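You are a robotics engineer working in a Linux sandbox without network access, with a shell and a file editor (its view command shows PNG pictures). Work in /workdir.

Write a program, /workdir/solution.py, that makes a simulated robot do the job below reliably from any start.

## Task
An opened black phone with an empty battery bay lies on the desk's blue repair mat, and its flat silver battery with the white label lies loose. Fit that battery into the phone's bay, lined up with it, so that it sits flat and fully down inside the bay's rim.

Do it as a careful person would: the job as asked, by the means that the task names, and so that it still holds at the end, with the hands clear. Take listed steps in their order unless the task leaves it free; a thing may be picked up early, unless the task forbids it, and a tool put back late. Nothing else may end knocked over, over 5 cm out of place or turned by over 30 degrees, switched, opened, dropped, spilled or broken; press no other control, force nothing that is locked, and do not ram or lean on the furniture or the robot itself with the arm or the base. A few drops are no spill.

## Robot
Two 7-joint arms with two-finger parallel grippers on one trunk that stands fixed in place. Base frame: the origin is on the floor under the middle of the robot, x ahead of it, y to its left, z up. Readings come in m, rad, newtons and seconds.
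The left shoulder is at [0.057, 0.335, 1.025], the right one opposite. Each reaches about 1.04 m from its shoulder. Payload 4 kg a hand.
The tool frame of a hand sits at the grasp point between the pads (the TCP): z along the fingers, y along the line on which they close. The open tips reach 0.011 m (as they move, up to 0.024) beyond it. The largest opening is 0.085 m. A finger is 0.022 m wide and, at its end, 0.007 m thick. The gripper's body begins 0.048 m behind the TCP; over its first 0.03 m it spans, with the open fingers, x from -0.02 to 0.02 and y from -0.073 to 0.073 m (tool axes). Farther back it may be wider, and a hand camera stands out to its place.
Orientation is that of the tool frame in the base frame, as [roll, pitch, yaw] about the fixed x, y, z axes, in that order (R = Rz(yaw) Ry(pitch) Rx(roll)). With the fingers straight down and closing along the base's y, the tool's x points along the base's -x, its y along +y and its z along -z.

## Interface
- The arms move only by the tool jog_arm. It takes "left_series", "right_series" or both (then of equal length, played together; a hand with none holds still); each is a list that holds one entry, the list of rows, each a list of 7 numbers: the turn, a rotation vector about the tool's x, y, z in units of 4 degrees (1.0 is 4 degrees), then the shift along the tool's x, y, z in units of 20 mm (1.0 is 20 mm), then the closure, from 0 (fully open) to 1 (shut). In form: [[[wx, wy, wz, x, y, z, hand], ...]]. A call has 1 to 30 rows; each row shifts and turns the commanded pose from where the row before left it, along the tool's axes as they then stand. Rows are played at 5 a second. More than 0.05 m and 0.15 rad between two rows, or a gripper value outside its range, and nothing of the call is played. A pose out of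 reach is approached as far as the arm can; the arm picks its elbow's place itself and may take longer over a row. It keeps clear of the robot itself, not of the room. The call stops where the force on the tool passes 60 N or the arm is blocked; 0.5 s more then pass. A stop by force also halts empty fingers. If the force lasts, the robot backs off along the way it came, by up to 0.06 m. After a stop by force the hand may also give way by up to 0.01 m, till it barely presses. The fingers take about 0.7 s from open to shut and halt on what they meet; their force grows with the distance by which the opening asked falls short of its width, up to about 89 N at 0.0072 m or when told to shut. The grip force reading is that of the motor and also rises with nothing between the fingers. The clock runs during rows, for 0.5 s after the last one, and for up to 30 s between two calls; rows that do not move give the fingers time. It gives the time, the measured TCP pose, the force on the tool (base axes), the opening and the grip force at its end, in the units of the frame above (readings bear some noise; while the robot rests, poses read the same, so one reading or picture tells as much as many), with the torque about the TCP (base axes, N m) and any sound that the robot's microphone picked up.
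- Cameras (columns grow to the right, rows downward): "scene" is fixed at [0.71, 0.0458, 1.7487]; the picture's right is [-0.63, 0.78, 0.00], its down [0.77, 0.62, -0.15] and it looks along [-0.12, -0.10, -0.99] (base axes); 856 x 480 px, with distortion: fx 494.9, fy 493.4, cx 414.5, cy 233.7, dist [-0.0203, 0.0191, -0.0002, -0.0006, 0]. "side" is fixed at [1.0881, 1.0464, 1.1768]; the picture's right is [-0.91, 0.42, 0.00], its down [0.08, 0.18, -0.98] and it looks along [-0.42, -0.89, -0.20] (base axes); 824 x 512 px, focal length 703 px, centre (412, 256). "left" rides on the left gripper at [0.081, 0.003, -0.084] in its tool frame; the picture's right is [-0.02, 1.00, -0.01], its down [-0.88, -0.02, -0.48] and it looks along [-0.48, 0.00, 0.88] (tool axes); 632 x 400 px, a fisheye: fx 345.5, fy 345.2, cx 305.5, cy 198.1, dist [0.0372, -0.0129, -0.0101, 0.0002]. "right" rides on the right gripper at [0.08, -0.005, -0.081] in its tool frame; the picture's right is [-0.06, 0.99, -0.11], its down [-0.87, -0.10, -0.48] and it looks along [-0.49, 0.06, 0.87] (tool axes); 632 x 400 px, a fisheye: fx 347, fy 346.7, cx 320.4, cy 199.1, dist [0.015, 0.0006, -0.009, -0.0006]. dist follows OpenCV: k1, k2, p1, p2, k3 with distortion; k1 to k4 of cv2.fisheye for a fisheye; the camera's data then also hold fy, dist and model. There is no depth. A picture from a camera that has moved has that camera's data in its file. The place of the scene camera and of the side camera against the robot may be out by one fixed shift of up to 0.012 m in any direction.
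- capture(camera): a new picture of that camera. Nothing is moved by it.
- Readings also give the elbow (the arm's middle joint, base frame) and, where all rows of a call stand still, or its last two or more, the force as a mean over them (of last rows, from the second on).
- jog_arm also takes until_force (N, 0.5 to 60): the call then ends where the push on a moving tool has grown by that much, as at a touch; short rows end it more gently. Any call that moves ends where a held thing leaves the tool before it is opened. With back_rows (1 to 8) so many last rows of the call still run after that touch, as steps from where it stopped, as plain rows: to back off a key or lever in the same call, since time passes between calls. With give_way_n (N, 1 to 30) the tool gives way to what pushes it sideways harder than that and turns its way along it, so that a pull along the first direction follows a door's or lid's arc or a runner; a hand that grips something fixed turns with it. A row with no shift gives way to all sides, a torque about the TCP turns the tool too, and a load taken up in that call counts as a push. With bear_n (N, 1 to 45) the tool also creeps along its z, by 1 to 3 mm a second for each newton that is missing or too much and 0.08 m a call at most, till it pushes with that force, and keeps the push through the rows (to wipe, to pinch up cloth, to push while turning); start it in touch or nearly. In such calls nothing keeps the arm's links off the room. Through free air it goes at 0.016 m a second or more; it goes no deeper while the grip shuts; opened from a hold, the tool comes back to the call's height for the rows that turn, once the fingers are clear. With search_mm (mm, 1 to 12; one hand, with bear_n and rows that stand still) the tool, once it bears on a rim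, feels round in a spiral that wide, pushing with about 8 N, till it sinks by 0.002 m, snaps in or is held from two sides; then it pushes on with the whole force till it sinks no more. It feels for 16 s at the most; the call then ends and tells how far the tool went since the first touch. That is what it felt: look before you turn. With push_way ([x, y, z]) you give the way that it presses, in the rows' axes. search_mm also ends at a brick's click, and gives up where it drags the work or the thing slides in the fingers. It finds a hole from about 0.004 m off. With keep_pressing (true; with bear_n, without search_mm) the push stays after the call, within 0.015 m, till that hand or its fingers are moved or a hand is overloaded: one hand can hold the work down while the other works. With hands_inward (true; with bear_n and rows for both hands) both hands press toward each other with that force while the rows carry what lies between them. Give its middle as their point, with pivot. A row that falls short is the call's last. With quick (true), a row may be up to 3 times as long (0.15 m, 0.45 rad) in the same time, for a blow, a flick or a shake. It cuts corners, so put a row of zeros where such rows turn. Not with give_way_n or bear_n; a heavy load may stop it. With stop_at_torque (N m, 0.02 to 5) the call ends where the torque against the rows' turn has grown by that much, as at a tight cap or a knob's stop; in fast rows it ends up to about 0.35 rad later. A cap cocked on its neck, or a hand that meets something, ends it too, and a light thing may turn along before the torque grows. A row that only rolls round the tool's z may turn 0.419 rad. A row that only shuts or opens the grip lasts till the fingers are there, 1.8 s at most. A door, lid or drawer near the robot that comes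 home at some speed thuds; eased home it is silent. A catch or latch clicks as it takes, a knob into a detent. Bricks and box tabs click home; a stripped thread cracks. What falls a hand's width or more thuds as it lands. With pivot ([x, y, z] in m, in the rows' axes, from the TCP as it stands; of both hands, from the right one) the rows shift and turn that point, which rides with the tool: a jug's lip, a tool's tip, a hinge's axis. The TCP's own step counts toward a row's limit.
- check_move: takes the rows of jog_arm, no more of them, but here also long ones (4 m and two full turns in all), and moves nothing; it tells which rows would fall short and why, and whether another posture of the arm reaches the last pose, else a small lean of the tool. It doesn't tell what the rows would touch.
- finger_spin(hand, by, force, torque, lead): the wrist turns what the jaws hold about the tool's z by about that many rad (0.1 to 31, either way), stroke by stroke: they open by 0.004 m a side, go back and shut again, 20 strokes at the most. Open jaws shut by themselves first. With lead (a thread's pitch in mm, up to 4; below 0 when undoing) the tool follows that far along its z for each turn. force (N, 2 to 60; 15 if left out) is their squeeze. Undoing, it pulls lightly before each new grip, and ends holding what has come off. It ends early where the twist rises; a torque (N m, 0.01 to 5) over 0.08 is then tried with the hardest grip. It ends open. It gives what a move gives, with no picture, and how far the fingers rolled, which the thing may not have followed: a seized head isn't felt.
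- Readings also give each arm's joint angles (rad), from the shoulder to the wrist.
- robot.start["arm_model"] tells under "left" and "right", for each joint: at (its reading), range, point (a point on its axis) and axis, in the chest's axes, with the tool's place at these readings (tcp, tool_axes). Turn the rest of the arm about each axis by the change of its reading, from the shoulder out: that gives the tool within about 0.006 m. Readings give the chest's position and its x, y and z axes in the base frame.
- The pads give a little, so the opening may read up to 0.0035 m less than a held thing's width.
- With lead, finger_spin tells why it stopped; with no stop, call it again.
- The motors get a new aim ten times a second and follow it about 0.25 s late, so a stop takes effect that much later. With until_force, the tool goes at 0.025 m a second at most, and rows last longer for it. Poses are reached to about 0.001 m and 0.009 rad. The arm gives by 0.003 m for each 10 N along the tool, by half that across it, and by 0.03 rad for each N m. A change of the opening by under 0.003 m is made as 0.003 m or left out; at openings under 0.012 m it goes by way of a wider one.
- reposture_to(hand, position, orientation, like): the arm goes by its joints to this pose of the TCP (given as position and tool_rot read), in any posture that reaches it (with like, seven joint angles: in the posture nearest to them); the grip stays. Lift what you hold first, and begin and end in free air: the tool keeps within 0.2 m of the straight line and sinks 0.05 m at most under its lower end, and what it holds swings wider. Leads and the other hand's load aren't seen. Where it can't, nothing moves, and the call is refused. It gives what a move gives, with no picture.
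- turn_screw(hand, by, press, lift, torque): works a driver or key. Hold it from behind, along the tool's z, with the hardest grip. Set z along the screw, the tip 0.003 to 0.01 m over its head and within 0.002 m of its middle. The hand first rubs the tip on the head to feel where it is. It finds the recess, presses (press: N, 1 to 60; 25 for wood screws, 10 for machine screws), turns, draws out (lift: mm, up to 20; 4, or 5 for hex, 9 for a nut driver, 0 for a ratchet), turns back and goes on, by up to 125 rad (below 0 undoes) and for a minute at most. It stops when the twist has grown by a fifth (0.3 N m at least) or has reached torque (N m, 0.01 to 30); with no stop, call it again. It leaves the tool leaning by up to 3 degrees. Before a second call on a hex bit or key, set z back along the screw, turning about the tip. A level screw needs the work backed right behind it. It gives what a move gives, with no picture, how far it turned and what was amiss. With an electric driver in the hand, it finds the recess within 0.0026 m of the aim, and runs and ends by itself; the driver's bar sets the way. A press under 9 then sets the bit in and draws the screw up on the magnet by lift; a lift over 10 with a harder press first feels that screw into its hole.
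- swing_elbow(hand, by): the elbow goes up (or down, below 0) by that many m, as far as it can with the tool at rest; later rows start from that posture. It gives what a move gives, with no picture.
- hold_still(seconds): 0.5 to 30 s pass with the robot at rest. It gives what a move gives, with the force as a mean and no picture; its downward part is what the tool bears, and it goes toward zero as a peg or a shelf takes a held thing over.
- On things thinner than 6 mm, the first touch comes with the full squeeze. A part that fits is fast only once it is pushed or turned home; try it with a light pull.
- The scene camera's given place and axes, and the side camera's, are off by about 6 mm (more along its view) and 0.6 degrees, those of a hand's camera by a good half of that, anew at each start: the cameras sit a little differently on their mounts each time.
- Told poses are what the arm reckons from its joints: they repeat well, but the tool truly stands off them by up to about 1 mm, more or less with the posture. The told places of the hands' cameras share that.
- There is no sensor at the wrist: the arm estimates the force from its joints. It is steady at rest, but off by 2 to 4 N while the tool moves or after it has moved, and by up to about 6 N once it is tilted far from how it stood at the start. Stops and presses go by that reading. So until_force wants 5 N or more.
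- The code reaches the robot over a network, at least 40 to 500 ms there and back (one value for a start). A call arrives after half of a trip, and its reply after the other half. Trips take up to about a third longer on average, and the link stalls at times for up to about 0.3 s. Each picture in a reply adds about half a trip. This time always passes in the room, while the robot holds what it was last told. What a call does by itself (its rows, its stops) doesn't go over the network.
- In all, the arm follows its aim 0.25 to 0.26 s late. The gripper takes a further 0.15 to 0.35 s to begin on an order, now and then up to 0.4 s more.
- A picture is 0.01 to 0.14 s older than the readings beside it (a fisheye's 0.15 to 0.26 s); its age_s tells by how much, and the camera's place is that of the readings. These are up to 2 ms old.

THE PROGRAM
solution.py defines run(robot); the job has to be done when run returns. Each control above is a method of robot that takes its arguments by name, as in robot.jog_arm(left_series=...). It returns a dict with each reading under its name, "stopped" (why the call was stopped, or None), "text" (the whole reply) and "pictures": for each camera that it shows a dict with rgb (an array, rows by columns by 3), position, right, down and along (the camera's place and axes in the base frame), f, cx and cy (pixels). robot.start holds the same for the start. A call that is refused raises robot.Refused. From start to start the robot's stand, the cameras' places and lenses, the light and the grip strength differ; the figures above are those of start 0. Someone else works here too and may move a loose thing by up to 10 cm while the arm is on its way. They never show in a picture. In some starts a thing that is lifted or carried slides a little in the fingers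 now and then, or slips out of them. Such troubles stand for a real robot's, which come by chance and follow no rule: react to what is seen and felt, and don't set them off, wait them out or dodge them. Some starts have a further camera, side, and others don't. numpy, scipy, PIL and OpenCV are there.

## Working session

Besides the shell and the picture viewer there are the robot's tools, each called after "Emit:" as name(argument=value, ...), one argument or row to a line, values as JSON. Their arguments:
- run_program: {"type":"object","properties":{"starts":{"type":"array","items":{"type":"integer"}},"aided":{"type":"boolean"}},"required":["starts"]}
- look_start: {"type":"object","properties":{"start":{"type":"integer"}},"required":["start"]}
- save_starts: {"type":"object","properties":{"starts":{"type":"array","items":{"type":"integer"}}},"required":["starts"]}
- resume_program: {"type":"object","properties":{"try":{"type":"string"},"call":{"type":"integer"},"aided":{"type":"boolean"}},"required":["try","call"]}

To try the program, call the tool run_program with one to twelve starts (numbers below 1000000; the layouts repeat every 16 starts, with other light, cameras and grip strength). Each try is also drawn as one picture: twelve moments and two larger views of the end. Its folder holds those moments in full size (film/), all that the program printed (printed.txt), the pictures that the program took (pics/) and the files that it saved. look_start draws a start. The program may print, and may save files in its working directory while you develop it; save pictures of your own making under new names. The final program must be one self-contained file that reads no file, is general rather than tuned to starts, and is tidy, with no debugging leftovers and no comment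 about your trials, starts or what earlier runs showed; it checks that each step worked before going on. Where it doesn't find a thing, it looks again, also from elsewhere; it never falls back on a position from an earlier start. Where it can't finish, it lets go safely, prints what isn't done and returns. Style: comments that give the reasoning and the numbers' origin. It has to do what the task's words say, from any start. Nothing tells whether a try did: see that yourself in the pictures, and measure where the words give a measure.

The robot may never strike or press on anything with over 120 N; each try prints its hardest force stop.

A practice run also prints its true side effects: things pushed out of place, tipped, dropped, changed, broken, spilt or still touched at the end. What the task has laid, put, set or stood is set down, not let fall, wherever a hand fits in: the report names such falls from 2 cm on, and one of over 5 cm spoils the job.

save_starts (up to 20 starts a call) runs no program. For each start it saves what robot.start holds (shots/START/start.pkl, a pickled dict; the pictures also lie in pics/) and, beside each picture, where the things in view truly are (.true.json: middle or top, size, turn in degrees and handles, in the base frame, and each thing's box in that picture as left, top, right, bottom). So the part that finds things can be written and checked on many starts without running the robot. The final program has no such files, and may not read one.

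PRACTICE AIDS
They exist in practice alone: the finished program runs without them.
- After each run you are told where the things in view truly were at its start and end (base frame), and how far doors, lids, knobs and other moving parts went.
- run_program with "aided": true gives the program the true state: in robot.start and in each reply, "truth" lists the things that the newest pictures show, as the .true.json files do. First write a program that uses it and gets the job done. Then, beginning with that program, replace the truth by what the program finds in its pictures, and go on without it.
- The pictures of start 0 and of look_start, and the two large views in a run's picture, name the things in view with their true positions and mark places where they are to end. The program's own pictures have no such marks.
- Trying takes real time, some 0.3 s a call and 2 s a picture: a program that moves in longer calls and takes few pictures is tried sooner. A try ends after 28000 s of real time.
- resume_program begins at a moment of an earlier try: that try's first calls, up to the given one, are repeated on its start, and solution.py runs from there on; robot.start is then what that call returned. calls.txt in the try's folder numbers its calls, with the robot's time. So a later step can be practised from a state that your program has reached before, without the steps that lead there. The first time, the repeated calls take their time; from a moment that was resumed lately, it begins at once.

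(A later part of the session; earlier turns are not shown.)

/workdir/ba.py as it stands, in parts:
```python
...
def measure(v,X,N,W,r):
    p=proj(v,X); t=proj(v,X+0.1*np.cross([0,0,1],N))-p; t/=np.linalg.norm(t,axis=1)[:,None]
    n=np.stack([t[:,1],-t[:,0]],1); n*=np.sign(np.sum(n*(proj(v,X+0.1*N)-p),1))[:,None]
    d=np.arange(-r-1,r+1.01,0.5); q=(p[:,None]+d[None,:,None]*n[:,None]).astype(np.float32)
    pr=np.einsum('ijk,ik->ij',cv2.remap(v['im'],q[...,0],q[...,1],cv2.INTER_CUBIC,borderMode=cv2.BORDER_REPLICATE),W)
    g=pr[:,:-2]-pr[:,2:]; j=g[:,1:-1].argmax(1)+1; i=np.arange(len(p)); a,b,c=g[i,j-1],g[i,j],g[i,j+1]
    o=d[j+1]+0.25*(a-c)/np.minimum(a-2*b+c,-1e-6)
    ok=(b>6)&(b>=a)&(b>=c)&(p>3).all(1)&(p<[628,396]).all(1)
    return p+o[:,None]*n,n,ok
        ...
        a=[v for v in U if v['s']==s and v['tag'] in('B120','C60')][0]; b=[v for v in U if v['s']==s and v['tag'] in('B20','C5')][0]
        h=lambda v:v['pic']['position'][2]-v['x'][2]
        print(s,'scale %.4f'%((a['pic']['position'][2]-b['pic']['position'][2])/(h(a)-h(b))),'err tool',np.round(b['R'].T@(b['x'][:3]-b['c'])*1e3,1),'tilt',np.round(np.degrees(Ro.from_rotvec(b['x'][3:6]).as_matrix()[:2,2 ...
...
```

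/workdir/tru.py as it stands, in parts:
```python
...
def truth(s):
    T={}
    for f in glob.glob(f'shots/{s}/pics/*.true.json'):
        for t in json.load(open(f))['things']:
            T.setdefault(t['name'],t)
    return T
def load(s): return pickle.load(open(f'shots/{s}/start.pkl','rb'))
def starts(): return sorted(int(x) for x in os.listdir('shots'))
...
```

```bash
cd /workdir; python3 - <<'E'
import pickle,numpy as np
pm,PB=pickle.load(open('ba_phone.pkl','rb')); bm,BB=pickle.load(open('ba_batt.pkl','rb'))
PB[:,:2]+=0.61; PB[:,:4]/=1.005; BB[:,:2]+=0.06; BB[:,2:4]-=0.03; BB[:,:4]/=1.021
for m,b in list(zip(pm,PB))+list(zip(bm,BB)): print(m[0],tuple(map(float,np.round(b,1))),end='; ')
E
mkdir -p src; cat > src/a_vision.py <<'E'
"""Fit the loose battery into the bay of the opened phone.

The battery is pinched by its long sides, carried low to the phone, lined up by the hand
camera and let into the bay from the height of the rim, since no finger fits in beside it.
The bay is only 1.1 mm a side wider than the battery, while a camera sits some 3 mm off its
told place. So battery and phone are measured in one and the same picture, where that error
cancels, and heights are tied to the fingertips by touch.
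"""
from collections import namedtuple

import cv2
import numpy as np
from scipy.spatial.transform import Rotation

MM = 0.001
UP = np.array([0.0, 0.0, 1.0])


class GiveUp(Exception):
    """The job cannot be finished; the text says why."""


class Setback(Exception):
    """A step did not work, but a fresh look and another attempt may mend it."""


# ---------------------------------------------------------------- poses (4 x 4 matrices)

def make_pose(position=(0, 0, 0), rotvec=(0, 0, 0)):
    pose = np.eye(4)
    pose[:3, :3] = Rotation.from_rotvec(rotvec).as_matrix()
    pose[:3, 3] = position
    return pose


def rotvec_of(pose):
    return Rotation.from_matrix(pose[:3, :3]).as_rotvec()


def heading_of(pose):
    return np.arctan2(pose[1, 0], pose[0, 0])


def tilt_of(pose):
    return np.arccos(min(1.0, pose[2, 2]))


def relative(frame, pose):
    return np.linalg.inv(frame) @ pose


def shifted(pose, shift):
    return make_pose(shift) @ pose


def transform(pose, points):
    return np.asarray(points) @ pose[:3, :3].T + pose[:3, 3]


def apart(a, b):
    """Level distance between two poses."""
    return np.linalg.norm(a[:2, 3] - b[:2, 3])


# ---------------------------------------------------------------- what the parts look like

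# Measures are those of the parts at their nominal size, taken from rectified close-ups; the
# real size is found at run time as one factor, "scale". Both frames have z = 0 on the
# underside. The phone's origin is under the middle of the bay with x toward the main board;
# the battery's is under its middle with x toward the plug, which belongs next to that board.
BATTERY_SIZE = np.array([90.0, 63.0, 5.5]) * MM
BAY_SIZE = np.array([93.0, 65.3]) * MM
BAY_FLOOR = 2.6 * MM
BAY_RIM = 7.6 * MM
PHONE_WALL = 10.0 * MM
# The desk grows with the parts, so its nominal height gives a first guess of the scale.
NOMINAL_DESK = 0.783

BLUE, BLACK, GREY, DARK = (0, 160, 215), (35, 35, 35), (160, 160, 160), (70, 70, 70)
ORANGE, GREEN, COPPER, WHITE = (225, 150, 70), (30, 80, 40), (225, 165, 120), (220, 220, 220)

# A level rectangle (x from, x to, y from, y to, in mm) at height z, of one colour on another.
# "sides" names its crisp edges: x, y for the low ones and X, Y for the high ones.
Patch = namedtuple("Patch", "box z colour ground sides", defaults=["xXyY"])

PHONE_PATCHES = [
    Patch((-71, 93, -37.5, 37.5), 7.6, BLACK, BLUE, ""),           # body
    Patch((50, 91, -34, 34), 6.0, GREEN, BLACK, ""),               # main board
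    Patch((-44.6, 44.6, -30.45, 30.45), 2.6, GREY, BLACK),         # floor of the bay
    Patch((-35.3, 35.3, 11.7, 22.65), 2.6, DARK, GREY),            # two strips on it
    Patch((-35.3, 35.3, -22.65, -11.7), 2.6, DARK, GREY),
    Patch((-44.0, 44.0, -7.6, 1.5), 2.6, ORANGE, GREY, "yY"),      # ribbon cable
    Patch((55.0, 69.5, 6.2, 27.8), 7.0, COPPER, GREEN, "xXY"),     # shield, in two halves
    Patch((56.5, 73.9, -30.4, 4.7), 7.0, COPPER, GREEN, "xXy"),
    *(Patch(box, 6.1, WHITE, GREEN) for box in [                   # sockets on the board
        (58.6, 66.4, 29.5, 33.5), (70.7, 80.5, 28.5, 32.3), (85.9, 90.2, -9.6, -1.1),
        (75.7, 82.4, -28.2, -24.3), (50.8, 53.9, 15.1, 23.4), (49.8, 53.9, 5.6, 12.7),
        (50.1, 54.8, -29.1, -22.7)]),
    *(Patch((*span, 34.7, 36.35), 7.6, WHITE, BLACK) for span in [  # contacts along the rim
        (-52.8, -48.6), (-32.5, -30.1), (-13.7, -10.7), (0.3, 3.7), (21.6, 26.0),
        (35.7, 39.0), (53.0, 57.1), (70.7, 74.9)]),
    *(Patch((*span, -36.3, -34.7), 7.6, WHITE, BLACK, "xXy") for span in [
        (-33.2, -30.4), (-15.2, -11.5), (1.6, 5.2), (18.6, 22.2), (34.0, 38.4),
        (55.0, 58.0), (73.2, 76.1)]),
]

BATTERY_PATCHES = [
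    Patch((-45, 45, -31.5, 31.5), 5.5, BLACK, BLUE, ""),           # body: shadows blur its edge
    Patch((-41.3, 34.3, -29.15, 29.15), 5.5, WHITE, BLACK),        # label
    Patch((35.2, 39.6, 14.3, 24.1), 6.0, WHITE, BLACK, "yY"),      # plug
    Patch((39.6, 44.9, 15.5, 22.7), 5.8, ORANGE, BLACK, "yY"),     # its lead
    Patch((38.6, 42.8, -26.1, 8.1), 5.6, GREY, BLACK),             # bar beside the plug
]


class Model:
    """A part as points on its edges, to measure it, and as a small picture, to search for it."""

    CELL = 2.5   # mm between edge points, and per pixel of the search picture
    MARGIN = 4   # mm of mat shown round the part in the search picture

    def __init__(self, patches):
        points, normals, contrasts = [], [], []
        for (x0, x1, y0, y1), z, colour, ground, sides in patches:
            edges = {"x": ((x0, y0), (x0, y1), (-1, 0)), "X": ((x1, y0), (x1, y1), (1, 0)),
                     "y": ((x0, y0), (x1, y0), (0, -1)), "Y": ((x0, y1), (x1, y1), (0, 1))}
            contrast = np.subtract(colour, ground)
            for start, end, normal in (np.array(edges[side]) for side in sides):
                count = max(1, int(np.linalg.norm(end - start) / self.CELL))
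                for share in (np.arange(count) + 0.5) / count:
                    points.append([*(start + share * (end - start)), z])
                    normals.append([*normal, 0])
                    contrasts.append(contrast / np.linalg.norm(contrast))
        self.points = np.array(points) * MM
        self.normals = np.array(normals)
        self.contrasts = np.array(contrasts)

        x0, x1, y0, y1 = patches[0].box
        self.middle = np.array([x0 + x1, y0 + y1, 0]) / 2 * MM
        size = [round((length + 2 * self.MARGIN) / self.CELL) for length in (x1 - x0, y1 - y0)]
        # Painted five times finer and then shrunk, so that thin patches keep their share.
        x, y = np.meshgrid(*(middle / MM + (np.arange(5 * n) - (5 * n - 1) / 2) * self.CELL / 5
                             for middle, n in zip(self.middle, size)))
        canvas = np.full((*x.shape, 3), BLUE, np.float32)
        for patch in patches:
            x0, x1, y0, y1 = patch.box
            canvas[(x0 < x) & (x < x1) & (y0 < y) & (y < y1)] = patch.colour
        self.template = cv2.resize(canvas, size, interpolation=cv2.INTER_AREA)


PHONE = Model(PHONE_PATCHES)
BATTERY = Model(BATTERY_PATCHES)


def battery_corners(pose, scale, height=0.0, margin=0.0):
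    half_x, half_y = BATTERY_SIZE[:2] * scale / 2 + margin
    return transform(pose, [(half_x, half_y, height), (-half_x, half_y, height),
                            (-half_x, -half_y, height), (half_x, -half_y, height)])


# ---------------------------------------------------------------- finding them in a picture

class View:
    """One picture with its camera."""

    # A part counts as found when this share of its edge points in sight lies on an edge of
    # the picture, and when they are enough to fix a pose (the main board alone has about 100).
    MIN_SUPPORT = 0.7
    MIN_POINTS = 60

    def __init__(self, picture):
        self.camera = picture
        self.position = np.asarray(picture["position"], float)
        self.axes = np.array([picture["right"], picture["down"], picture["along"]], float)
        self.image = cv2.GaussianBlur(np.asarray(picture["rgb"], np.float32), (0, 0), 0.7)

    def project(self, points):
        """Pixels of base-frame points, by OpenCV's two lens models."""
        x, y, z = np.moveaxis((points - self.position) @ self.axes.T, -1, 0)
        z = np.maximum(z, 0.2 * np.hypot(x, y))   # what lies behind lands outside the picture
        k = self.camera.get("dist", np.zeros(5))
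        if self.camera.get("model") == "fisheye":
            radius = np.hypot(x, y) + 1e-12
            angle = np.arctan2(radius, z)
            gain = angle * np.polyval([k[3], k[2], k[1], k[0], 1], angle ** 2) / radius
            u, v = gain * x, gain * y
        else:
            x, y = x / z, y / z
            r2 = x * x + y * y
            gain = np.polyval([k[4], k[1], k[0], 1], np.minimum(r2, 1.5))
            u = gain * x + 2 * k[2] * x * y + k[3] * (r2 + 2 * x * x)
            v = gain * y + 2 * k[3] * x * y + k[2] * (r2 + 2 * y * y)
        fx = self.camera["f"]
        return np.stack([self.camera["cx"] + fx * u,
                         self.camera["cy"] + self.camera.get("fy", fx) * v], -1)

    def shows(self, pixels):
        rows, columns = self.image.shape[:2]
        return np.all((pixels > 3) & (pixels < (columns - 4, rows - 4)), axis=-1)

    def sample(self, pixels):
        return cv2.remap(self.image, pixels.astype(np.float32), None, cv2.INTER_CUBIC,
                         borderValue=DARK)

    def mat_middle(self, height):
        """Middle of the blue area, taken to lie at this height; None if little blue shows."""
        x, y = np.meshgrid(np.arange(0.1, 1.4, 0.01), np.arange(-1.2, 1.2, 0.01))
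        points = np.stack([x, y, np.full_like(x, height)], -1)
        red, green, blue = np.moveaxis(self.sample(self.project(points)), -1, 0)
        mat = (blue > 70) & (red < 0.45 * blue) & (green < 1.02 * blue)
        return np.median(points[mat], axis=0) if mat.sum() > 50 else None

    def candidates(self, model, scale, centre, radius):
        """The level poses round centre where the picture is most like the part, best first.

        The picture is redrawn as from straight above and matched at every 6 degrees.
        """
        cell = model.CELL * MM * scale
        half = round(radius / cell)
        span = (np.arange(4 * half + 2) - 2 * half - 0.5) * cell / 2
        x, y = np.meshgrid(span, span)
        plan = self.sample(self.project(centre + np.stack([x, y, np.zeros_like(x)], -1)))
        plan = cv2.resize(plan, None, fx=0.5, fy=0.5, interpolation=cv2.INTER_AREA)
        to_middle = (np.array(model.template.shape[1::-1]) - 1) / 2 - half
        found = []
        for degrees in range(0, 360, 6):
            turned = cv2.warpAffine(plan, cv2.getRotationMatrix2D((half, half), degrees, 1),
                                    plan.shape[:2], borderValue=DARK)
            likeness = cv2.matchTemplate(turned, model.template, cv2.TM_CCOEFF_NORMED)
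            _, score, _, corner = cv2.minMaxLoc(likeness)
            origin = np.append((corner + to_middle) * cell, 0) - model.middle * scale
            origin[2] = -model.points[:, 2].mean() * scale
            found.append((score, make_pose(centre, np.radians(degrees) * UP) @ make_pose(origin)))
        return sorted(found, key=lambda entry: -entry[0])

    def edges_near(self, model, scale, pose, reach):
        """For each edge point, the best matching colour step within reach pixels across it.

        Gives its pixel, the outward direction there and whether it is a real step.
        """
        def pixels(step):
            return self.project(transform(pose, model.points * scale + 0.1 * MM * step))

        expected = pixels(0)
        outward = (pixels(np.cross(UP, model.normals)) - expected)[:, ::-1] * (-1, 1)
        outward /= np.linalg.norm(outward, axis=1, keepdims=True) + 1e-12
        offsets = np.arange(-reach - 1, reach + 1.25, 0.5)
        colours = self.sample(expected[:, None] + offsets[:, None] * outward[:, None])
        profile = np.einsum("ijk,ik->ij", colours, model.contrasts)
        slope = profile[:, :-2] - profile[:, 2:]
        best = slope[:, 1:-1].argmax(axis=1) + 1
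        before, peak, after = (slope[np.arange(len(best)), best + i] for i in (-1, 0, 1))
        # Grain gives slopes of a few grey levels a pixel; the faintest true edge gives over 10.
        real = (peak > 6) & (peak >= before) & (peak >= after)
        vertex = np.clip((before - after) / np.minimum(before - 2 * peak + after, -1e-6), -1, 1)
        return expected + (offsets[best + 1] + vertex / 4)[:, None] * outward, outward, real

    def fit(self, model, scale, pose, tilt_doubt, cover=None):
        """Draws a rough pose onto the picture's edges. Gives its support and the pose.

        tilt_doubt (rad) says how far the part may be tilted from the rough pose, and cover
        is the outline in space of something that hides a piece of it.
        """
        points, rough_up = model.points * scale, pose[:3, 2]
        pixels = self.project(transform(pose, points))
        in_sight = self.shows(pixels)
        if cover is not None:
            in_sight &= ~self.behind(cover, transform(pose, points))
        if in_sight.sum() < self.MIN_POINTS:
            return 0.0, pose
        # The first search spans 4 mm, which takes in the coarse match's error.
        widest = max(3, 4 * MM * self.camera["f"] / np.linalg.norm(pose[:3, 3] - self.position))
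        for reach in np.geomspace(widest, 2, 5).round():
            seen, outward, real = self.edges_near(model, scale, pose, reach)

            def misfit(change):
                moved = pose @ make_pose(change[:3], change[3:])
                across = np.sum((self.project(transform(moved, points)) - seen) * outward, axis=1)
                return np.append(across, (moved[:3, 2] - rough_up) / tilt_doubt)

            for _ in range(3):   # Gauss-Newton, with Cauchy weights against wrong edges
                residual = misfit(np.zeros(6))
                slopes = np.array([(misfit(step) - residual) / 1e-6 for step in 1e-6 * np.eye(6)])
                weights = (real & in_sight) / (1 + (4 * residual[:-3] / reach) ** 2)
                weighted = slopes * np.append(weights, np.ones(3))
                damping = np.diag([1e4] * 3 + [1e2] * 3)   # steps of about 1 cm and 0.1 rad
                change = -np.linalg.solve(weighted @ slopes.T + damping, weighted @ residual)
                pose = pose @ make_pose(change[:3], change[3:])
        on_edge = real & in_sight & (np.abs(misfit(np.zeros(6))[:-3]) < 0.8)
        return on_edge.sum() / in_sight.sum(), pose

    def behind(self, outline, points):
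        """Which points the camera sees through a convex outline."""
        rays = outline - self.position
        sides = (points - self.position) @ np.cross(rays, np.roll(rays, 1, axis=0)).T
        return np.all(sides > 0, axis=1) | np.all(sides < 0, axis=1)

    def best_fit(self, model, scale, rough_poses, tilt_doubt, cover=None):
        """The best supported of the poses fitted from these, or None if none is the part."""
        support, pose = max((self.fit(model, scale, rough, tilt_doubt, cover)
                             for rough in rough_poses), key=lambda entry: entry[0])
        if support > 0.4:   # a half-caught part comes right from this better start
            support, pose = self.fit(model, scale, pose, tilt_doubt, cover)
        return pose if support >= self.MIN_SUPPORT else None

    def survey(self, model):
        """Finds a part on the mat without knowing its size or height: (scale, pose) or None."""
        tries = []
        for scale in np.arange(0.895, 1.11, 0.03):   # the workplace's size varies by 8 percent
            centre = self.mat_middle(NOMINAL_DESK * scale)
            if centre is not None:
                tries += [(score, scale, pose)
                          for score, pose in self.candidates(model, scale, centre, 0.36)[:4]]
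        fits = [(*self.fit(model, scale, pose, 0.003), scale)
                for _, scale, pose in sorted(tries, key=lambda entry: -entry[0])[:10]]
        support, pose, scale = max(fits, key=lambda entry: entry[0], default=(0, None, None))
        if support < self.MIN_SUPPORT:
            return None
        # Slide along the line of sight to where the part's size suits the desk's height.
        suited = self.position[2] / (NOMINAL_DESK + (self.position[2] - pose[2, 3]) / scale)
        return suited, self.rescaled(pose, suited / scale)

    def rescaled(self, pose, factor):
        """The pose at which a part larger by this factor looks the same."""
        return shifted(pose, (factor - 1) * (pose[:3, 3] - self.position))
E
cat > t_survey.py <<'E'
import sys,time; sys.path.insert(0,'src')
from a_vision import *; from tru import *
cv2.setNumThreads(1)
of=View.fit; S=[]
def f(s,*a,**k):
    r=of(s,*a,**k); S.append(r); return r
View.fit=f; View.MIN_SUPPORT=0
cam=sys.argv[1]
for s in starts():
    T=truth(s); v=View(load(s)['pictures'][cam]); out=[]; t0=time.time(); bad=False
    for m,t in ((PHONE,T["phone's battery bay"]),(BATTERY,T['old phone battery'])):
        S.clear(); r=v.survey(m); c=np.array(t.get('top',t.get('centre')))-[0,0,0.003]
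        k,p=r; dy=(np.degrees(heading_of(p))-t['yaw'])%360-180; sup=max(x[0] for x in S)
        other=max([x[0] for x in S if apart(x[1],p)>0.04 or np.linalg.norm(rotvec_of(relative(p,x[1])))>0.3],default=0)
        out+=[np.round((p[:3,3]-c)*1e3).astype(int),'%.0f %.2f/%.2f'%(dy,sup,other)]
        bad|= sup<0.8 or abs(dy)>2 or np.linalg.norm(p[:3,3]-c)>0.025
    if bad or s<2: print(s,*out,'%.1fs'%(time.time()-t0))
E
echo; python3 t_survey.py scene
```

```text
floor (-44.6, 44.6, -30.4, 30.4, 2.6); s1 (-35.3, 35.3, 11.7, 22.7, 2.6); s2 (-35.3, 35.3, -22.7, -11.7, 2.6); ribbon (-43.8, 45.0, -7.6, 1.5, 2.6); shA (55.0, 69.5, 6.2, 27.8, 6.9); shB (56.5, 73.9, -30.4, 4.7, 7.1); chip0 (58.6, 66.5, 29.5, 33.5, 6.2); chip1 (70.7, 80.5, 28.5, 32.3, 6.0); chip2 (74.3, 82.8, -8.0, -4.1, 5.8); chip3 (85.9, 90.2, -9.6, -1.1, 6.1); chip4 (75.7, 82.4, -28.2, -24.3, 6.0); chip5 (50.8, 53.9, 15.1, 23.4, 6.3); chip6 (49.8, 53.9, 5.6, 12.7, 6.0); chip7 (50.1, 54.8, -29.1, -22.7, 6.2); L0 (-52.8, -48.6, 34.7, 36.4, 7.6); L1 (-32.5, -30.1, 34.7, 36.4, 7.7); L2 (-13.7, -10.8, 34.7, 36.4, 7.6); L3 (0.3, 3.7, 34.7, 36.3, 7.6); L4 (21.6, 26.0, 34.7, 36.4, 7.6); L5 (35.7, 39.0, 34.8, 36.4, 7.5); L6 (53.0, 57.1, 34.7, 36.3, 7.6); L7 (70.7, 74.9, 34.7, 36.3, 7.4); R0 (-33.2, -30.4, -36.3, -33.8, 7.7); R1 (-15.2, -11.5, -36.4, -33.8, 7.6); R2 (1.6, 5.2, -36.4, -33.8, 7.6); R3 (18.6, 22.2, -36.3, -33.8, 7.7); R4 (34.0, 38.4, -36.3, -33.8, 7.8); R5 (55.0, 58.0, -36.3, -34.7, 7.6); R6 (73.1, 76.1, -36.3, -34.6, 7.6); label (-41.3, 34.3, -29.1, 29.2, 5.5); body (-45.3, 45.3, -31.9, 31.9, 4.0); plug (35.2, 39.6, 14.3, 24.1, 6.0); tab (39.6, 44.9, 15.5, 22.7, 5.8); bar (38.6, 42.8, -26.1, 8.1, 5.7); 
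Still running in the background as job /tmp/bash_jobs.1000/05633413f5e4 (pid 2170).
```

```bash
cd /workdir; J=/tmp/bash_jobs.1000/05633413f5e4; cat $J/rc 2>/dev/null; cat $J/stdout; cat $J/stderr; ps aux | grep t_survey | head; ls
```

```text
floor (-44.6, 44.6, -30.4, 30.4, 2.6); s1 (-35.3, 35.3, 11.7, 22.7, 2.6); s2 (-35.3, 35.3, -22.7, -11.7, 2.6); ribbon (-43.8, 45.0, -7.6, 1.5, 2.6); shA (55.0, 69.5, 6.2, 27.8, 6.9); shB (56.5, 73.9, -30.4, 4.7, 7.1); chip0 (58.6, 66.5, 29.5, 33.5, 6.2); chip1 (70.7, 80.5, 28.5, 32.3, 6.0); chip2 (74.3, 82.8, -8.0, -4.1, 5.8); chip3 (85.9, 90.2, -9.6, -1.1, 6.1); chip4 (75.7, 82.4, -28.2, -24.3, 6.0); chip5 (50.8, 53.9, 15.1, 23.4, 6.3); chip6 (49.8, 53.9, 5.6, 12.7, 6.0); chip7 (50.1, 54.8, -29.1, -22.7, 6.2); L0 (-52.8, -48.6, 34.7, 36.4, 7.6); L1 (-32.5, -30.1, 34.7, 36.4, 7.7); L2 (-13.7, -10.8, 34.7, 36.4, 7.6); L3 (0.3, 3.7, 34.7, 36.3, 7.6); L4 (21.6, 26.0, 34.7, 36.4, 7.6); L5 (35.7, 39.0, 34.8, 36.4, 7.5); L6 (53.0, 57.1, 34.7, 36.3, 7.6); L7 (70.7, 74.9, 34.7, 36.3, 7.4); R0 (-33.2, -30.4, -36.3, -33.8, 7.7); R1 (-15.2, -11.5, -36.4, -33.8, 7.6); R2 (1.6, 5.2, -36.4, -33.8, 7.6); R3 (18.6, 22.2, -36.3, -33.8, 7.7); R4 (34.0, 38.4, -36.3, -33.8, 7.8); R5 (55.0, 58.0, -36.3, -34.7, 7.6); R6 (73.1, 76.1, -36.3, -34.6, 7.6); label (-41.3, 34.3, -29.1, 29.2, 5.5); body (-45.3, 45.3, -31.9, 31.9, 4.0); plug (35.2, 39.6, 14.3, 24.1, 6.0); tab (39.6, 44.9, 15.5, 22.7, 5.8); bar (38.6, 42.8, -26.1, 8.1, 5.7); 
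agent     2203  0.0  0.0   4320  2620 ?        S    01:40   0:00 grep t_survey
ba.py
ba_batt.pkl
ba_phone.pkl
data.py
exp0.py
exp1.py
exp_head.py
geo.py
kin.py
pics
runs
shots
solution.py
src
start0
t_survey.py
tru.py
```

```bash
cd /workdir; cat src/a_vision.py
```

```text
"""Fit the loose battery into the bay of the opened phone.

The battery is pinched by its long sides, carried low to the phone, lined up by the hand
camera and let into the bay from the height of the rim, since no finger fits in beside it.
The bay is only 1.1 mm a side wider than the battery, while a camera sits some 3 mm off its
told place. So battery and phone are measured in one and the same picture, where that error
cancels, and heights are tied to the fingertips by touch.
"""
from collections import namedtuple

import cv2
import numpy as np
from scipy.spatial.transform import Rotation

MM = 0.001
UP = np.array([0.0, 0.0, 1.0])


class GiveUp(Exception):
    """The job cannot be finished; the text says why."""


class Setback(Exception):
    """A step did not work, but a fresh look and another attempt may mend it."""


# ---------------------------------------------------------------- poses (4 x 4 matrices)

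def make_pose(position=(0, 0, 0), rotvec=(0, 0, 0)):
    pose = np.eye(4)
    pose[:3, :3] = Rotation.from_rotvec(rotvec).as_matrix()
    pose[:3, 3] = position
    return pose


def rotvec_of(pose):
    return Rotation.from_matrix(pose[:3, :3]).as_rotvec()


def heading_of(pose):
    return np.arctan2(pose[1, 0], pose[0, 0])


def tilt_of(pose):
    return np.arccos(min(1.0, pose[2, 2]))


def relative(frame, pose):
    return np.linalg.inv(frame) @ pose


def shifted(pose, shift):
    return make_pose(shift) @ pose


def transform(pose, points):
    return np.asarray(points) @ pose[:3, :3].T + pose[:3, 3]


def apart(a, b):
    """Level distance between two poses."""
    return np.linalg.norm(a[:2, 3] - b[:2, 3])


# ---------------------------------------------------------------- what the parts look like

# Measures are those of the parts at their nominal size, taken from rectified close-ups; the
# real size is found at run time as one factor, "scale". Both frames have z = 0 on the
# underside. The phone's origin is under the middle of the bay with x toward the main board;
# the battery's is under its middle with x toward the plug, which belongs next to that board.
BATTERY_SIZE = np.array([90.0, 63.0, 5.5]) * MM
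BAY_SIZE = np.array([93.0, 65.3]) * MM
BAY_FLOOR = 2.6 * MM
BAY_RIM = 7.6 * MM
PHONE_WALL = 10.0 * MM
# The desk grows with the parts, so its nominal height gives a first guess of the scale.
NOMINAL_DESK = 0.783

BLUE, BLACK, GREY, DARK = (0, 160, 215), (35, 35, 35), (160, 160, 160), (70, 70, 70)
ORANGE, GREEN, COPPER, WHITE = (225, 150, 70), (30, 80, 40), (225, 165, 120), (220, 220, 220)

# A level rectangle (x from, x to, y from, y to, in mm) at height z, of one colour on another.
# "sides" names its crisp edges: x, y for the low ones and X, Y for the high ones.
Patch = namedtuple("Patch", "box z colour ground sides", defaults=["xXyY"])

PHONE_PATCHES = [
    Patch((-71, 93, -37.5, 37.5), 7.6, BLACK, BLUE, ""),           # body
    Patch((50, 91, -34, 34), 6.0, GREEN, BLACK, ""),               # main board
    Patch((-44.6, 44.6, -30.45, 30.45), 2.6, GREY, BLACK),         # floor of the bay
    Patch((-35.3, 35.3, 11.7, 22.65), 2.6, DARK, GREY),            # two strips on it
    Patch((-35.3, 35.3, -22.65, -11.7), 2.6, DARK, GREY),
    Patch((-44.0, 44.0, -7.6, 1.5), 2.6, ORANGE, GREY, "yY"),      # ribbon cable
    Patch((55.0, 69.5, 6.2, 27.8), 7.0, COPPER, GREEN, "xXY"),     # shield, in two halves
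    Patch((56.5, 73.9, -30.4, 4.7), 7.0, COPPER, GREEN, "xXy"),
    *(Patch(box, 6.1, WHITE, GREEN) for box in [                   # sockets on the board
        (58.6, 66.4, 29.5, 33.5), (70.7, 80.5, 28.5, 32.3), (85.9, 90.2, -9.6, -1.1),
        (75.7, 82.4, -28.2, -24.3), (50.8, 53.9, 15.1, 23.4), (49.8, 53.9, 5.6, 12.7),
        (50.1, 54.8, -29.1, -22.7)]),
    *(Patch((*span, 34.7, 36.35), 7.6, WHITE, BLACK) for span in [  # contacts along the rim
        (-52.8, -48.6), (-32.5, -30.1), (-13.7, -10.7), (0.3, 3.7), (21.6, 26.0),
        (35.7, 39.0), (53.0, 57.1), (70.7, 74.9)]),
    *(Patch((*span, -36.3, -34.7), 7.6, WHITE, BLACK, "xXy") for span in [
        (-33.2, -30.4), (-15.2, -11.5), (1.6, 5.2), (18.6, 22.2), (34.0, 38.4),
        (55.0, 58.0), (73.2, 76.1)]),
]

BATTERY_PATCHES = [
    Patch((-45, 45, -31.5, 31.5), 5.5, BLACK, BLUE, ""),           # body: shadows blur its edge
    Patch((-41.3, 34.3, -29.15, 29.15), 5.5, WHITE, BLACK),        # label
    Patch((35.2, 39.6, 14.3, 24.1), 6.0, WHITE, BLACK, "yY"),      # plug
    Patch((39.6, 44.9, 15.5, 22.7), 5.8, ORANGE, BLACK, "yY"),     # its lead
    Patch((38.6, 42.8, -26.1, 8.1), 5.6, GREY, BLACK),             # bar beside the plug
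]


class Model:
    """A part as points on its edges, to measure it, and as a small picture, to search for it."""

    CELL = 2.5   # mm between edge points, and per pixel of the search picture
    MARGIN = 4   # mm of mat shown round the part in the search picture

    def __init__(self, patches):
        points, normals, contrasts = [], [], []
        for (x0, x1, y0, y1), z, colour, ground, sides in patches:
            edges = {"x": ((x0, y0), (x0, y1), (-1, 0)), "X": ((x1, y0), (x1, y1), (1, 0)),
                     "y": ((x0, y0), (x1, y0), (0, -1)), "Y": ((x0, y1), (x1, y1), (0, 1))}
            contrast = np.subtract(colour, ground)
            for start, end, normal in (np.array(edges[side]) for side in sides):
                count = max(1, int(np.linalg.norm(end - start) / self.CELL))
                for share in (np.arange(count) + 0.5) / count:
                    points.append([*(start + share * (end - start)), z])
                    normals.append([*normal, 0])
                    contrasts.append(contrast / np.linalg.norm(contrast))
        self.points = np.array(points) * MM
        self.normals = np.array(normals)
        self.contrasts = np.array(contrasts)

        x0, x1, y0, y1 = patches[0].box
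        self.middle = np.array([x0 + x1, y0 + y1, 0]) / 2 * MM
        size = [round((length + 2 * self.MARGIN) / self.CELL) for length in (x1 - x0, y1 - y0)]
        # Painted five times finer and then shrunk, so that thin patches keep their share.
        x, y = np.meshgrid(*(middle / MM + (np.arange(5 * n) - (5 * n - 1) / 2) * self.CELL / 5
                             for middle, n in zip(self.middle, size)))
        canvas = np.full((*x.shape, 3), BLUE, np.float32)
        for patch in patches:
            x0, x1, y0, y1 = patch.box
            canvas[(x0 < x) & (x < x1) & (y0 < y) & (y < y1)] = patch.colour
        self.template = cv2.resize(canvas, size, interpolation=cv2.INTER_AREA)


PHONE = Model(PHONE_PATCHES)
BATTERY = Model(BATTERY_PATCHES)


def battery_corners(pose, scale, height=0.0, margin=0.0):
    half_x, half_y = BATTERY_SIZE[:2] * scale / 2 + margin
    return transform(pose, [(half_x, half_y, height), (-half_x, half_y, height),
                            (-half_x, -half_y, height), (half_x, -half_y, height)])


# ---------------------------------------------------------------- finding them in a picture

class View:
    """One picture with its camera."""

    # A part counts as found when this share of its edge points in sight lies on an edge of
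    # the picture, and when they are enough to fix a pose (the main board alone has about 100).
    MIN_SUPPORT = 0.7
    MIN_POINTS = 60

    def __init__(self, picture):
        self.camera = picture
        self.position = np.asarray(picture["position"], float)
        self.axes = np.array([picture["right"], picture["down"], picture["along"]], float)
        self.image = cv2.GaussianBlur(np.asarray(picture["rgb"], np.float32), (0, 0), 0.7)

    def project(self, points):
        """Pixels of base-frame points, by OpenCV's two lens models."""
        x, y, z = np.moveaxis((points - self.position) @ self.axes.T, -1, 0)
        z = np.maximum(z, 0.2 * np.hypot(x, y))   # what lies behind lands outside the picture
        k = self.camera.get("dist", np.zeros(5))
        if self.camera.get("model") == "fisheye":
            radius = np.hypot(x, y) + 1e-12
            angle = np.arctan2(radius, z)
            gain = angle * np.polyval([k[3], k[2], k[1], k[0], 1], angle ** 2) / radius
            u, v = gain * x, gain * y
        else:
            x, y = x / z, y / z
            r2 = x * x + y * y
            gain = np.polyval([k[4], k[1], k[0], 1], np.minimum(r2, 1.5))
            u = gain * x + 2 * k[2] * x * y + k[3] * (r2 + 2 * x * x)
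            v = gain * y + 2 * k[3] * x * y + k[2] * (r2 + 2 * y * y)
        fx = self.camera["f"]
        return np.stack([self.camera["cx"] + fx * u,
                         self.camera["cy"] + self.camera.get("fy", fx) * v], -1)

    def shows(self, pixels):
        rows, columns = self.image.shape[:2]
        return np.all((pixels > 3) & (pixels < (columns - 4, rows - 4)), axis=-1)

    def sample(self, pixels):
        return cv2.remap(self.image, pixels.astype(np.float32), None, cv2.INTER_CUBIC,
                         borderValue=DARK)

    def mat_middle(self, height):
        """Middle of the blue area, taken to lie at this height; None if little blue shows."""
        x, y = np.meshgrid(np.arange(0.1, 1.4, 0.01), np.arange(-1.2, 1.2, 0.01))
        points = np.stack([x, y, np.full_like(x, height)], -1)
        red, green, blue = np.moveaxis(self.sample(self.project(points)), -1, 0)
        mat = (blue > 70) & (red < 0.45 * blue) & (green < 1.02 * blue)
        return np.median(points[mat], axis=0) if mat.sum() > 50 else None

    def candidates(self, model, scale, centre, radius):
        """The level poses round centre where the picture is most like the part, best first.

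        The picture is redrawn as from straight above and matched at every 6 degrees.
        """
        cell = model.CELL * MM * scale
        half = round(radius / cell)
        span = (np.arange(4 * half + 2) - 2 * half - 0.5) * cell / 2
        x, y = np.meshgrid(span, span)
        plan = self.sample(self.project(centre + np.stack([x, y, np.zeros_like(x)], -1)))
        plan = cv2.resize(plan, None, fx=0.5, fy=0.5, interpolation=cv2.INTER_AREA)
        to_middle = (np.array(model.template.shape[1::-1]) - 1) / 2 - half
        found = []
        for degrees in range(0, 360, 6):
            turned = cv2.warpAffine(plan, cv2.getRotationMatrix2D((half, half), degrees, 1),
                                    plan.shape[:2], borderValue=DARK)
            likeness = cv2.matchTemplate(turned, model.template, cv2.TM_CCOEFF_NORMED)
            _, score, _, corner = cv2.minMaxLoc(likeness)
            origin = np.append((corner + to_middle) * cell, 0) - model.middle * scale
            origin[2] = -model.points[:, 2].mean() * scale
            found.append((score, make_pose(centre, np.radians(degrees) * UP) @ make_pose(origin)))
        return sorted(found, key=lambda entry: -entry[0])

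    def edges_near(self, model, scale, pose, reach):
        """For each edge point, the best matching colour step within reach pixels across it.

        Gives its pixel, the outward direction there and whether it is a real step.
        """
        def pixels(step):
            return self.project(transform(pose, model.points * scale + 0.1 * MM * step))

        expected = pixels(0)
        outward = (pixels(np.cross(UP, model.normals)) - expected)[:, ::-1] * (-1, 1)
        outward /= np.linalg.norm(outward, axis=1, keepdims=True) + 1e-12
        offsets = np.arange(-reach - 1, reach + 1.25, 0.5)
        colours = self.sample(expected[:, None] + offsets[:, None] * outward[:, None])
        profile = np.einsum("ijk,ik->ij", colours, model.contrasts)
        slope = profile[:, :-2] - profile[:, 2:]
        best = slope[:, 1:-1].argmax(axis=1) + 1
        before, peak, after = (slope[np.arange(len(best)), best + i] for i in (-1, 0, 1))
        # Grain gives slopes of a few grey levels a pixel; the faintest true edge gives over 10.
        real = (peak > 6) & (peak >= before) & (peak >= after)
        vertex = np.clip((before - after) / np.minimum(before - 2 * peak + after, -1e-6), -1, 1)
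        return expected + (offsets[best + 1] + vertex / 4)[:, None] * outward, outward, real

    def fit(self, model, scale, pose, tilt_doubt, cover=None):
        """Draws a rough pose onto the picture's edges. Gives its support and the pose.

        tilt_doubt (rad) says how far the part may be tilted from the rough pose, and cover
        is the outline in space of something that hides a piece of it.
        """
        points, rough_up = model.points * scale, pose[:3, 2]
        pixels = self.project(transform(pose, points))
        in_sight = self.shows(pixels)
        if cover is not None:
            in_sight &= ~self.behind(cover, transform(pose, points))
        if in_sight.sum() < self.MIN_POINTS:
            return 0.0, pose
        # The first search spans 4 mm, which takes in the coarse match's error.
        widest = max(3, 4 * MM * self.camera["f"] / np.linalg.norm(pose[:3, 3] - self.position))
        for reach in np.geomspace(widest, 2, 5).round():
            seen, outward, real = self.edges_near(model, scale, pose, reach)

            def misfit(change):
                moved = pose @ make_pose(change[:3], change[3:])
                across = np.sum((self.project(transform(moved, points)) - seen) * outward, axis=1)
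                return np.append(across, (moved[:3, 2] - rough_up) / tilt_doubt)

            for _ in range(3):   # Gauss-Newton, with Cauchy weights against wrong edges
                residual = misfit(np.zeros(6))
                slopes = np.array([(misfit(step) - residual) / 1e-6 for step in 1e-6 * np.eye(6)])
                weights = (real & in_sight) / (1 + (4 * residual[:-3] / reach) ** 2)
                weighted = slopes * np.append(weights, np.ones(3))
                damping = np.diag([1e4] * 3 + [1e2] * 3)   # steps of about 1 cm and 0.1 rad
                change = -np.linalg.solve(weighted @ slopes.T + damping, weighted @ residual)
                pose = pose @ make_pose(change[:3], change[3:])
        on_edge = real & in_sight & (np.abs(misfit(np.zeros(6))[:-3]) < 0.8)
        return on_edge.sum() / in_sight.sum(), pose

    def behind(self, outline, points):
        """Which points the camera sees through a convex outline."""
        rays = outline - self.position
        sides = (points - self.position) @ np.cross(rays, np.roll(rays, 1, axis=0)).T
        return np.all(sides > 0, axis=1) | np.all(sides < 0, axis=1)

    def best_fit(self, model, scale, rough_poses, tilt_doubt, cover=None):
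        """The best supported of the poses fitted from these, or None if none is the part."""
        support, pose = max((self.fit(model, scale, rough, tilt_doubt, cover)
                             for rough in rough_poses), key=lambda entry: entry[0])
        if support > 0.4:   # a half-caught part comes right from this better start
            support, pose = self.fit(model, scale, pose, tilt_doubt, cover)
        return pose if support >= self.MIN_SUPPORT else None

    def survey(self, model):
        """Finds a part on the mat without knowing its size or height: (scale, pose) or None."""
        tries = []
        for scale in np.arange(0.895, 1.11, 0.03):   # the workplace's size varies by 8 percent
            centre = self.mat_middle(NOMINAL_DESK * scale)
            if centre is not None:
                tries += [(score, scale, pose)
                          for score, pose in self.candidates(model, scale, centre, 0.36)[:4]]
        fits = [(*self.fit(model, scale, pose, 0.003), scale)
                for _, scale, pose in sorted(tries, key=lambda entry: -entry[0])[:10]]
        support, pose, scale = max(fits, key=lambda entry: entry[0], default=(0, None, None))
        if support < self.MIN_SUPPORT:
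            return None
        # Slide along the line of sight to where the part's size suits the desk's height.
        suited = self.position[2] / (NOMINAL_DESK + (self.position[2] - pose[2, 3]) / scale)
        return suited, self.rescaled(pose, suited / scale)

    def rescaled(self, pose, factor):
        """The pose at which a part larger by this factor looks the same."""
        return shifted(pose, (factor - 1) * (pose[:3, 3] - self.position))
```

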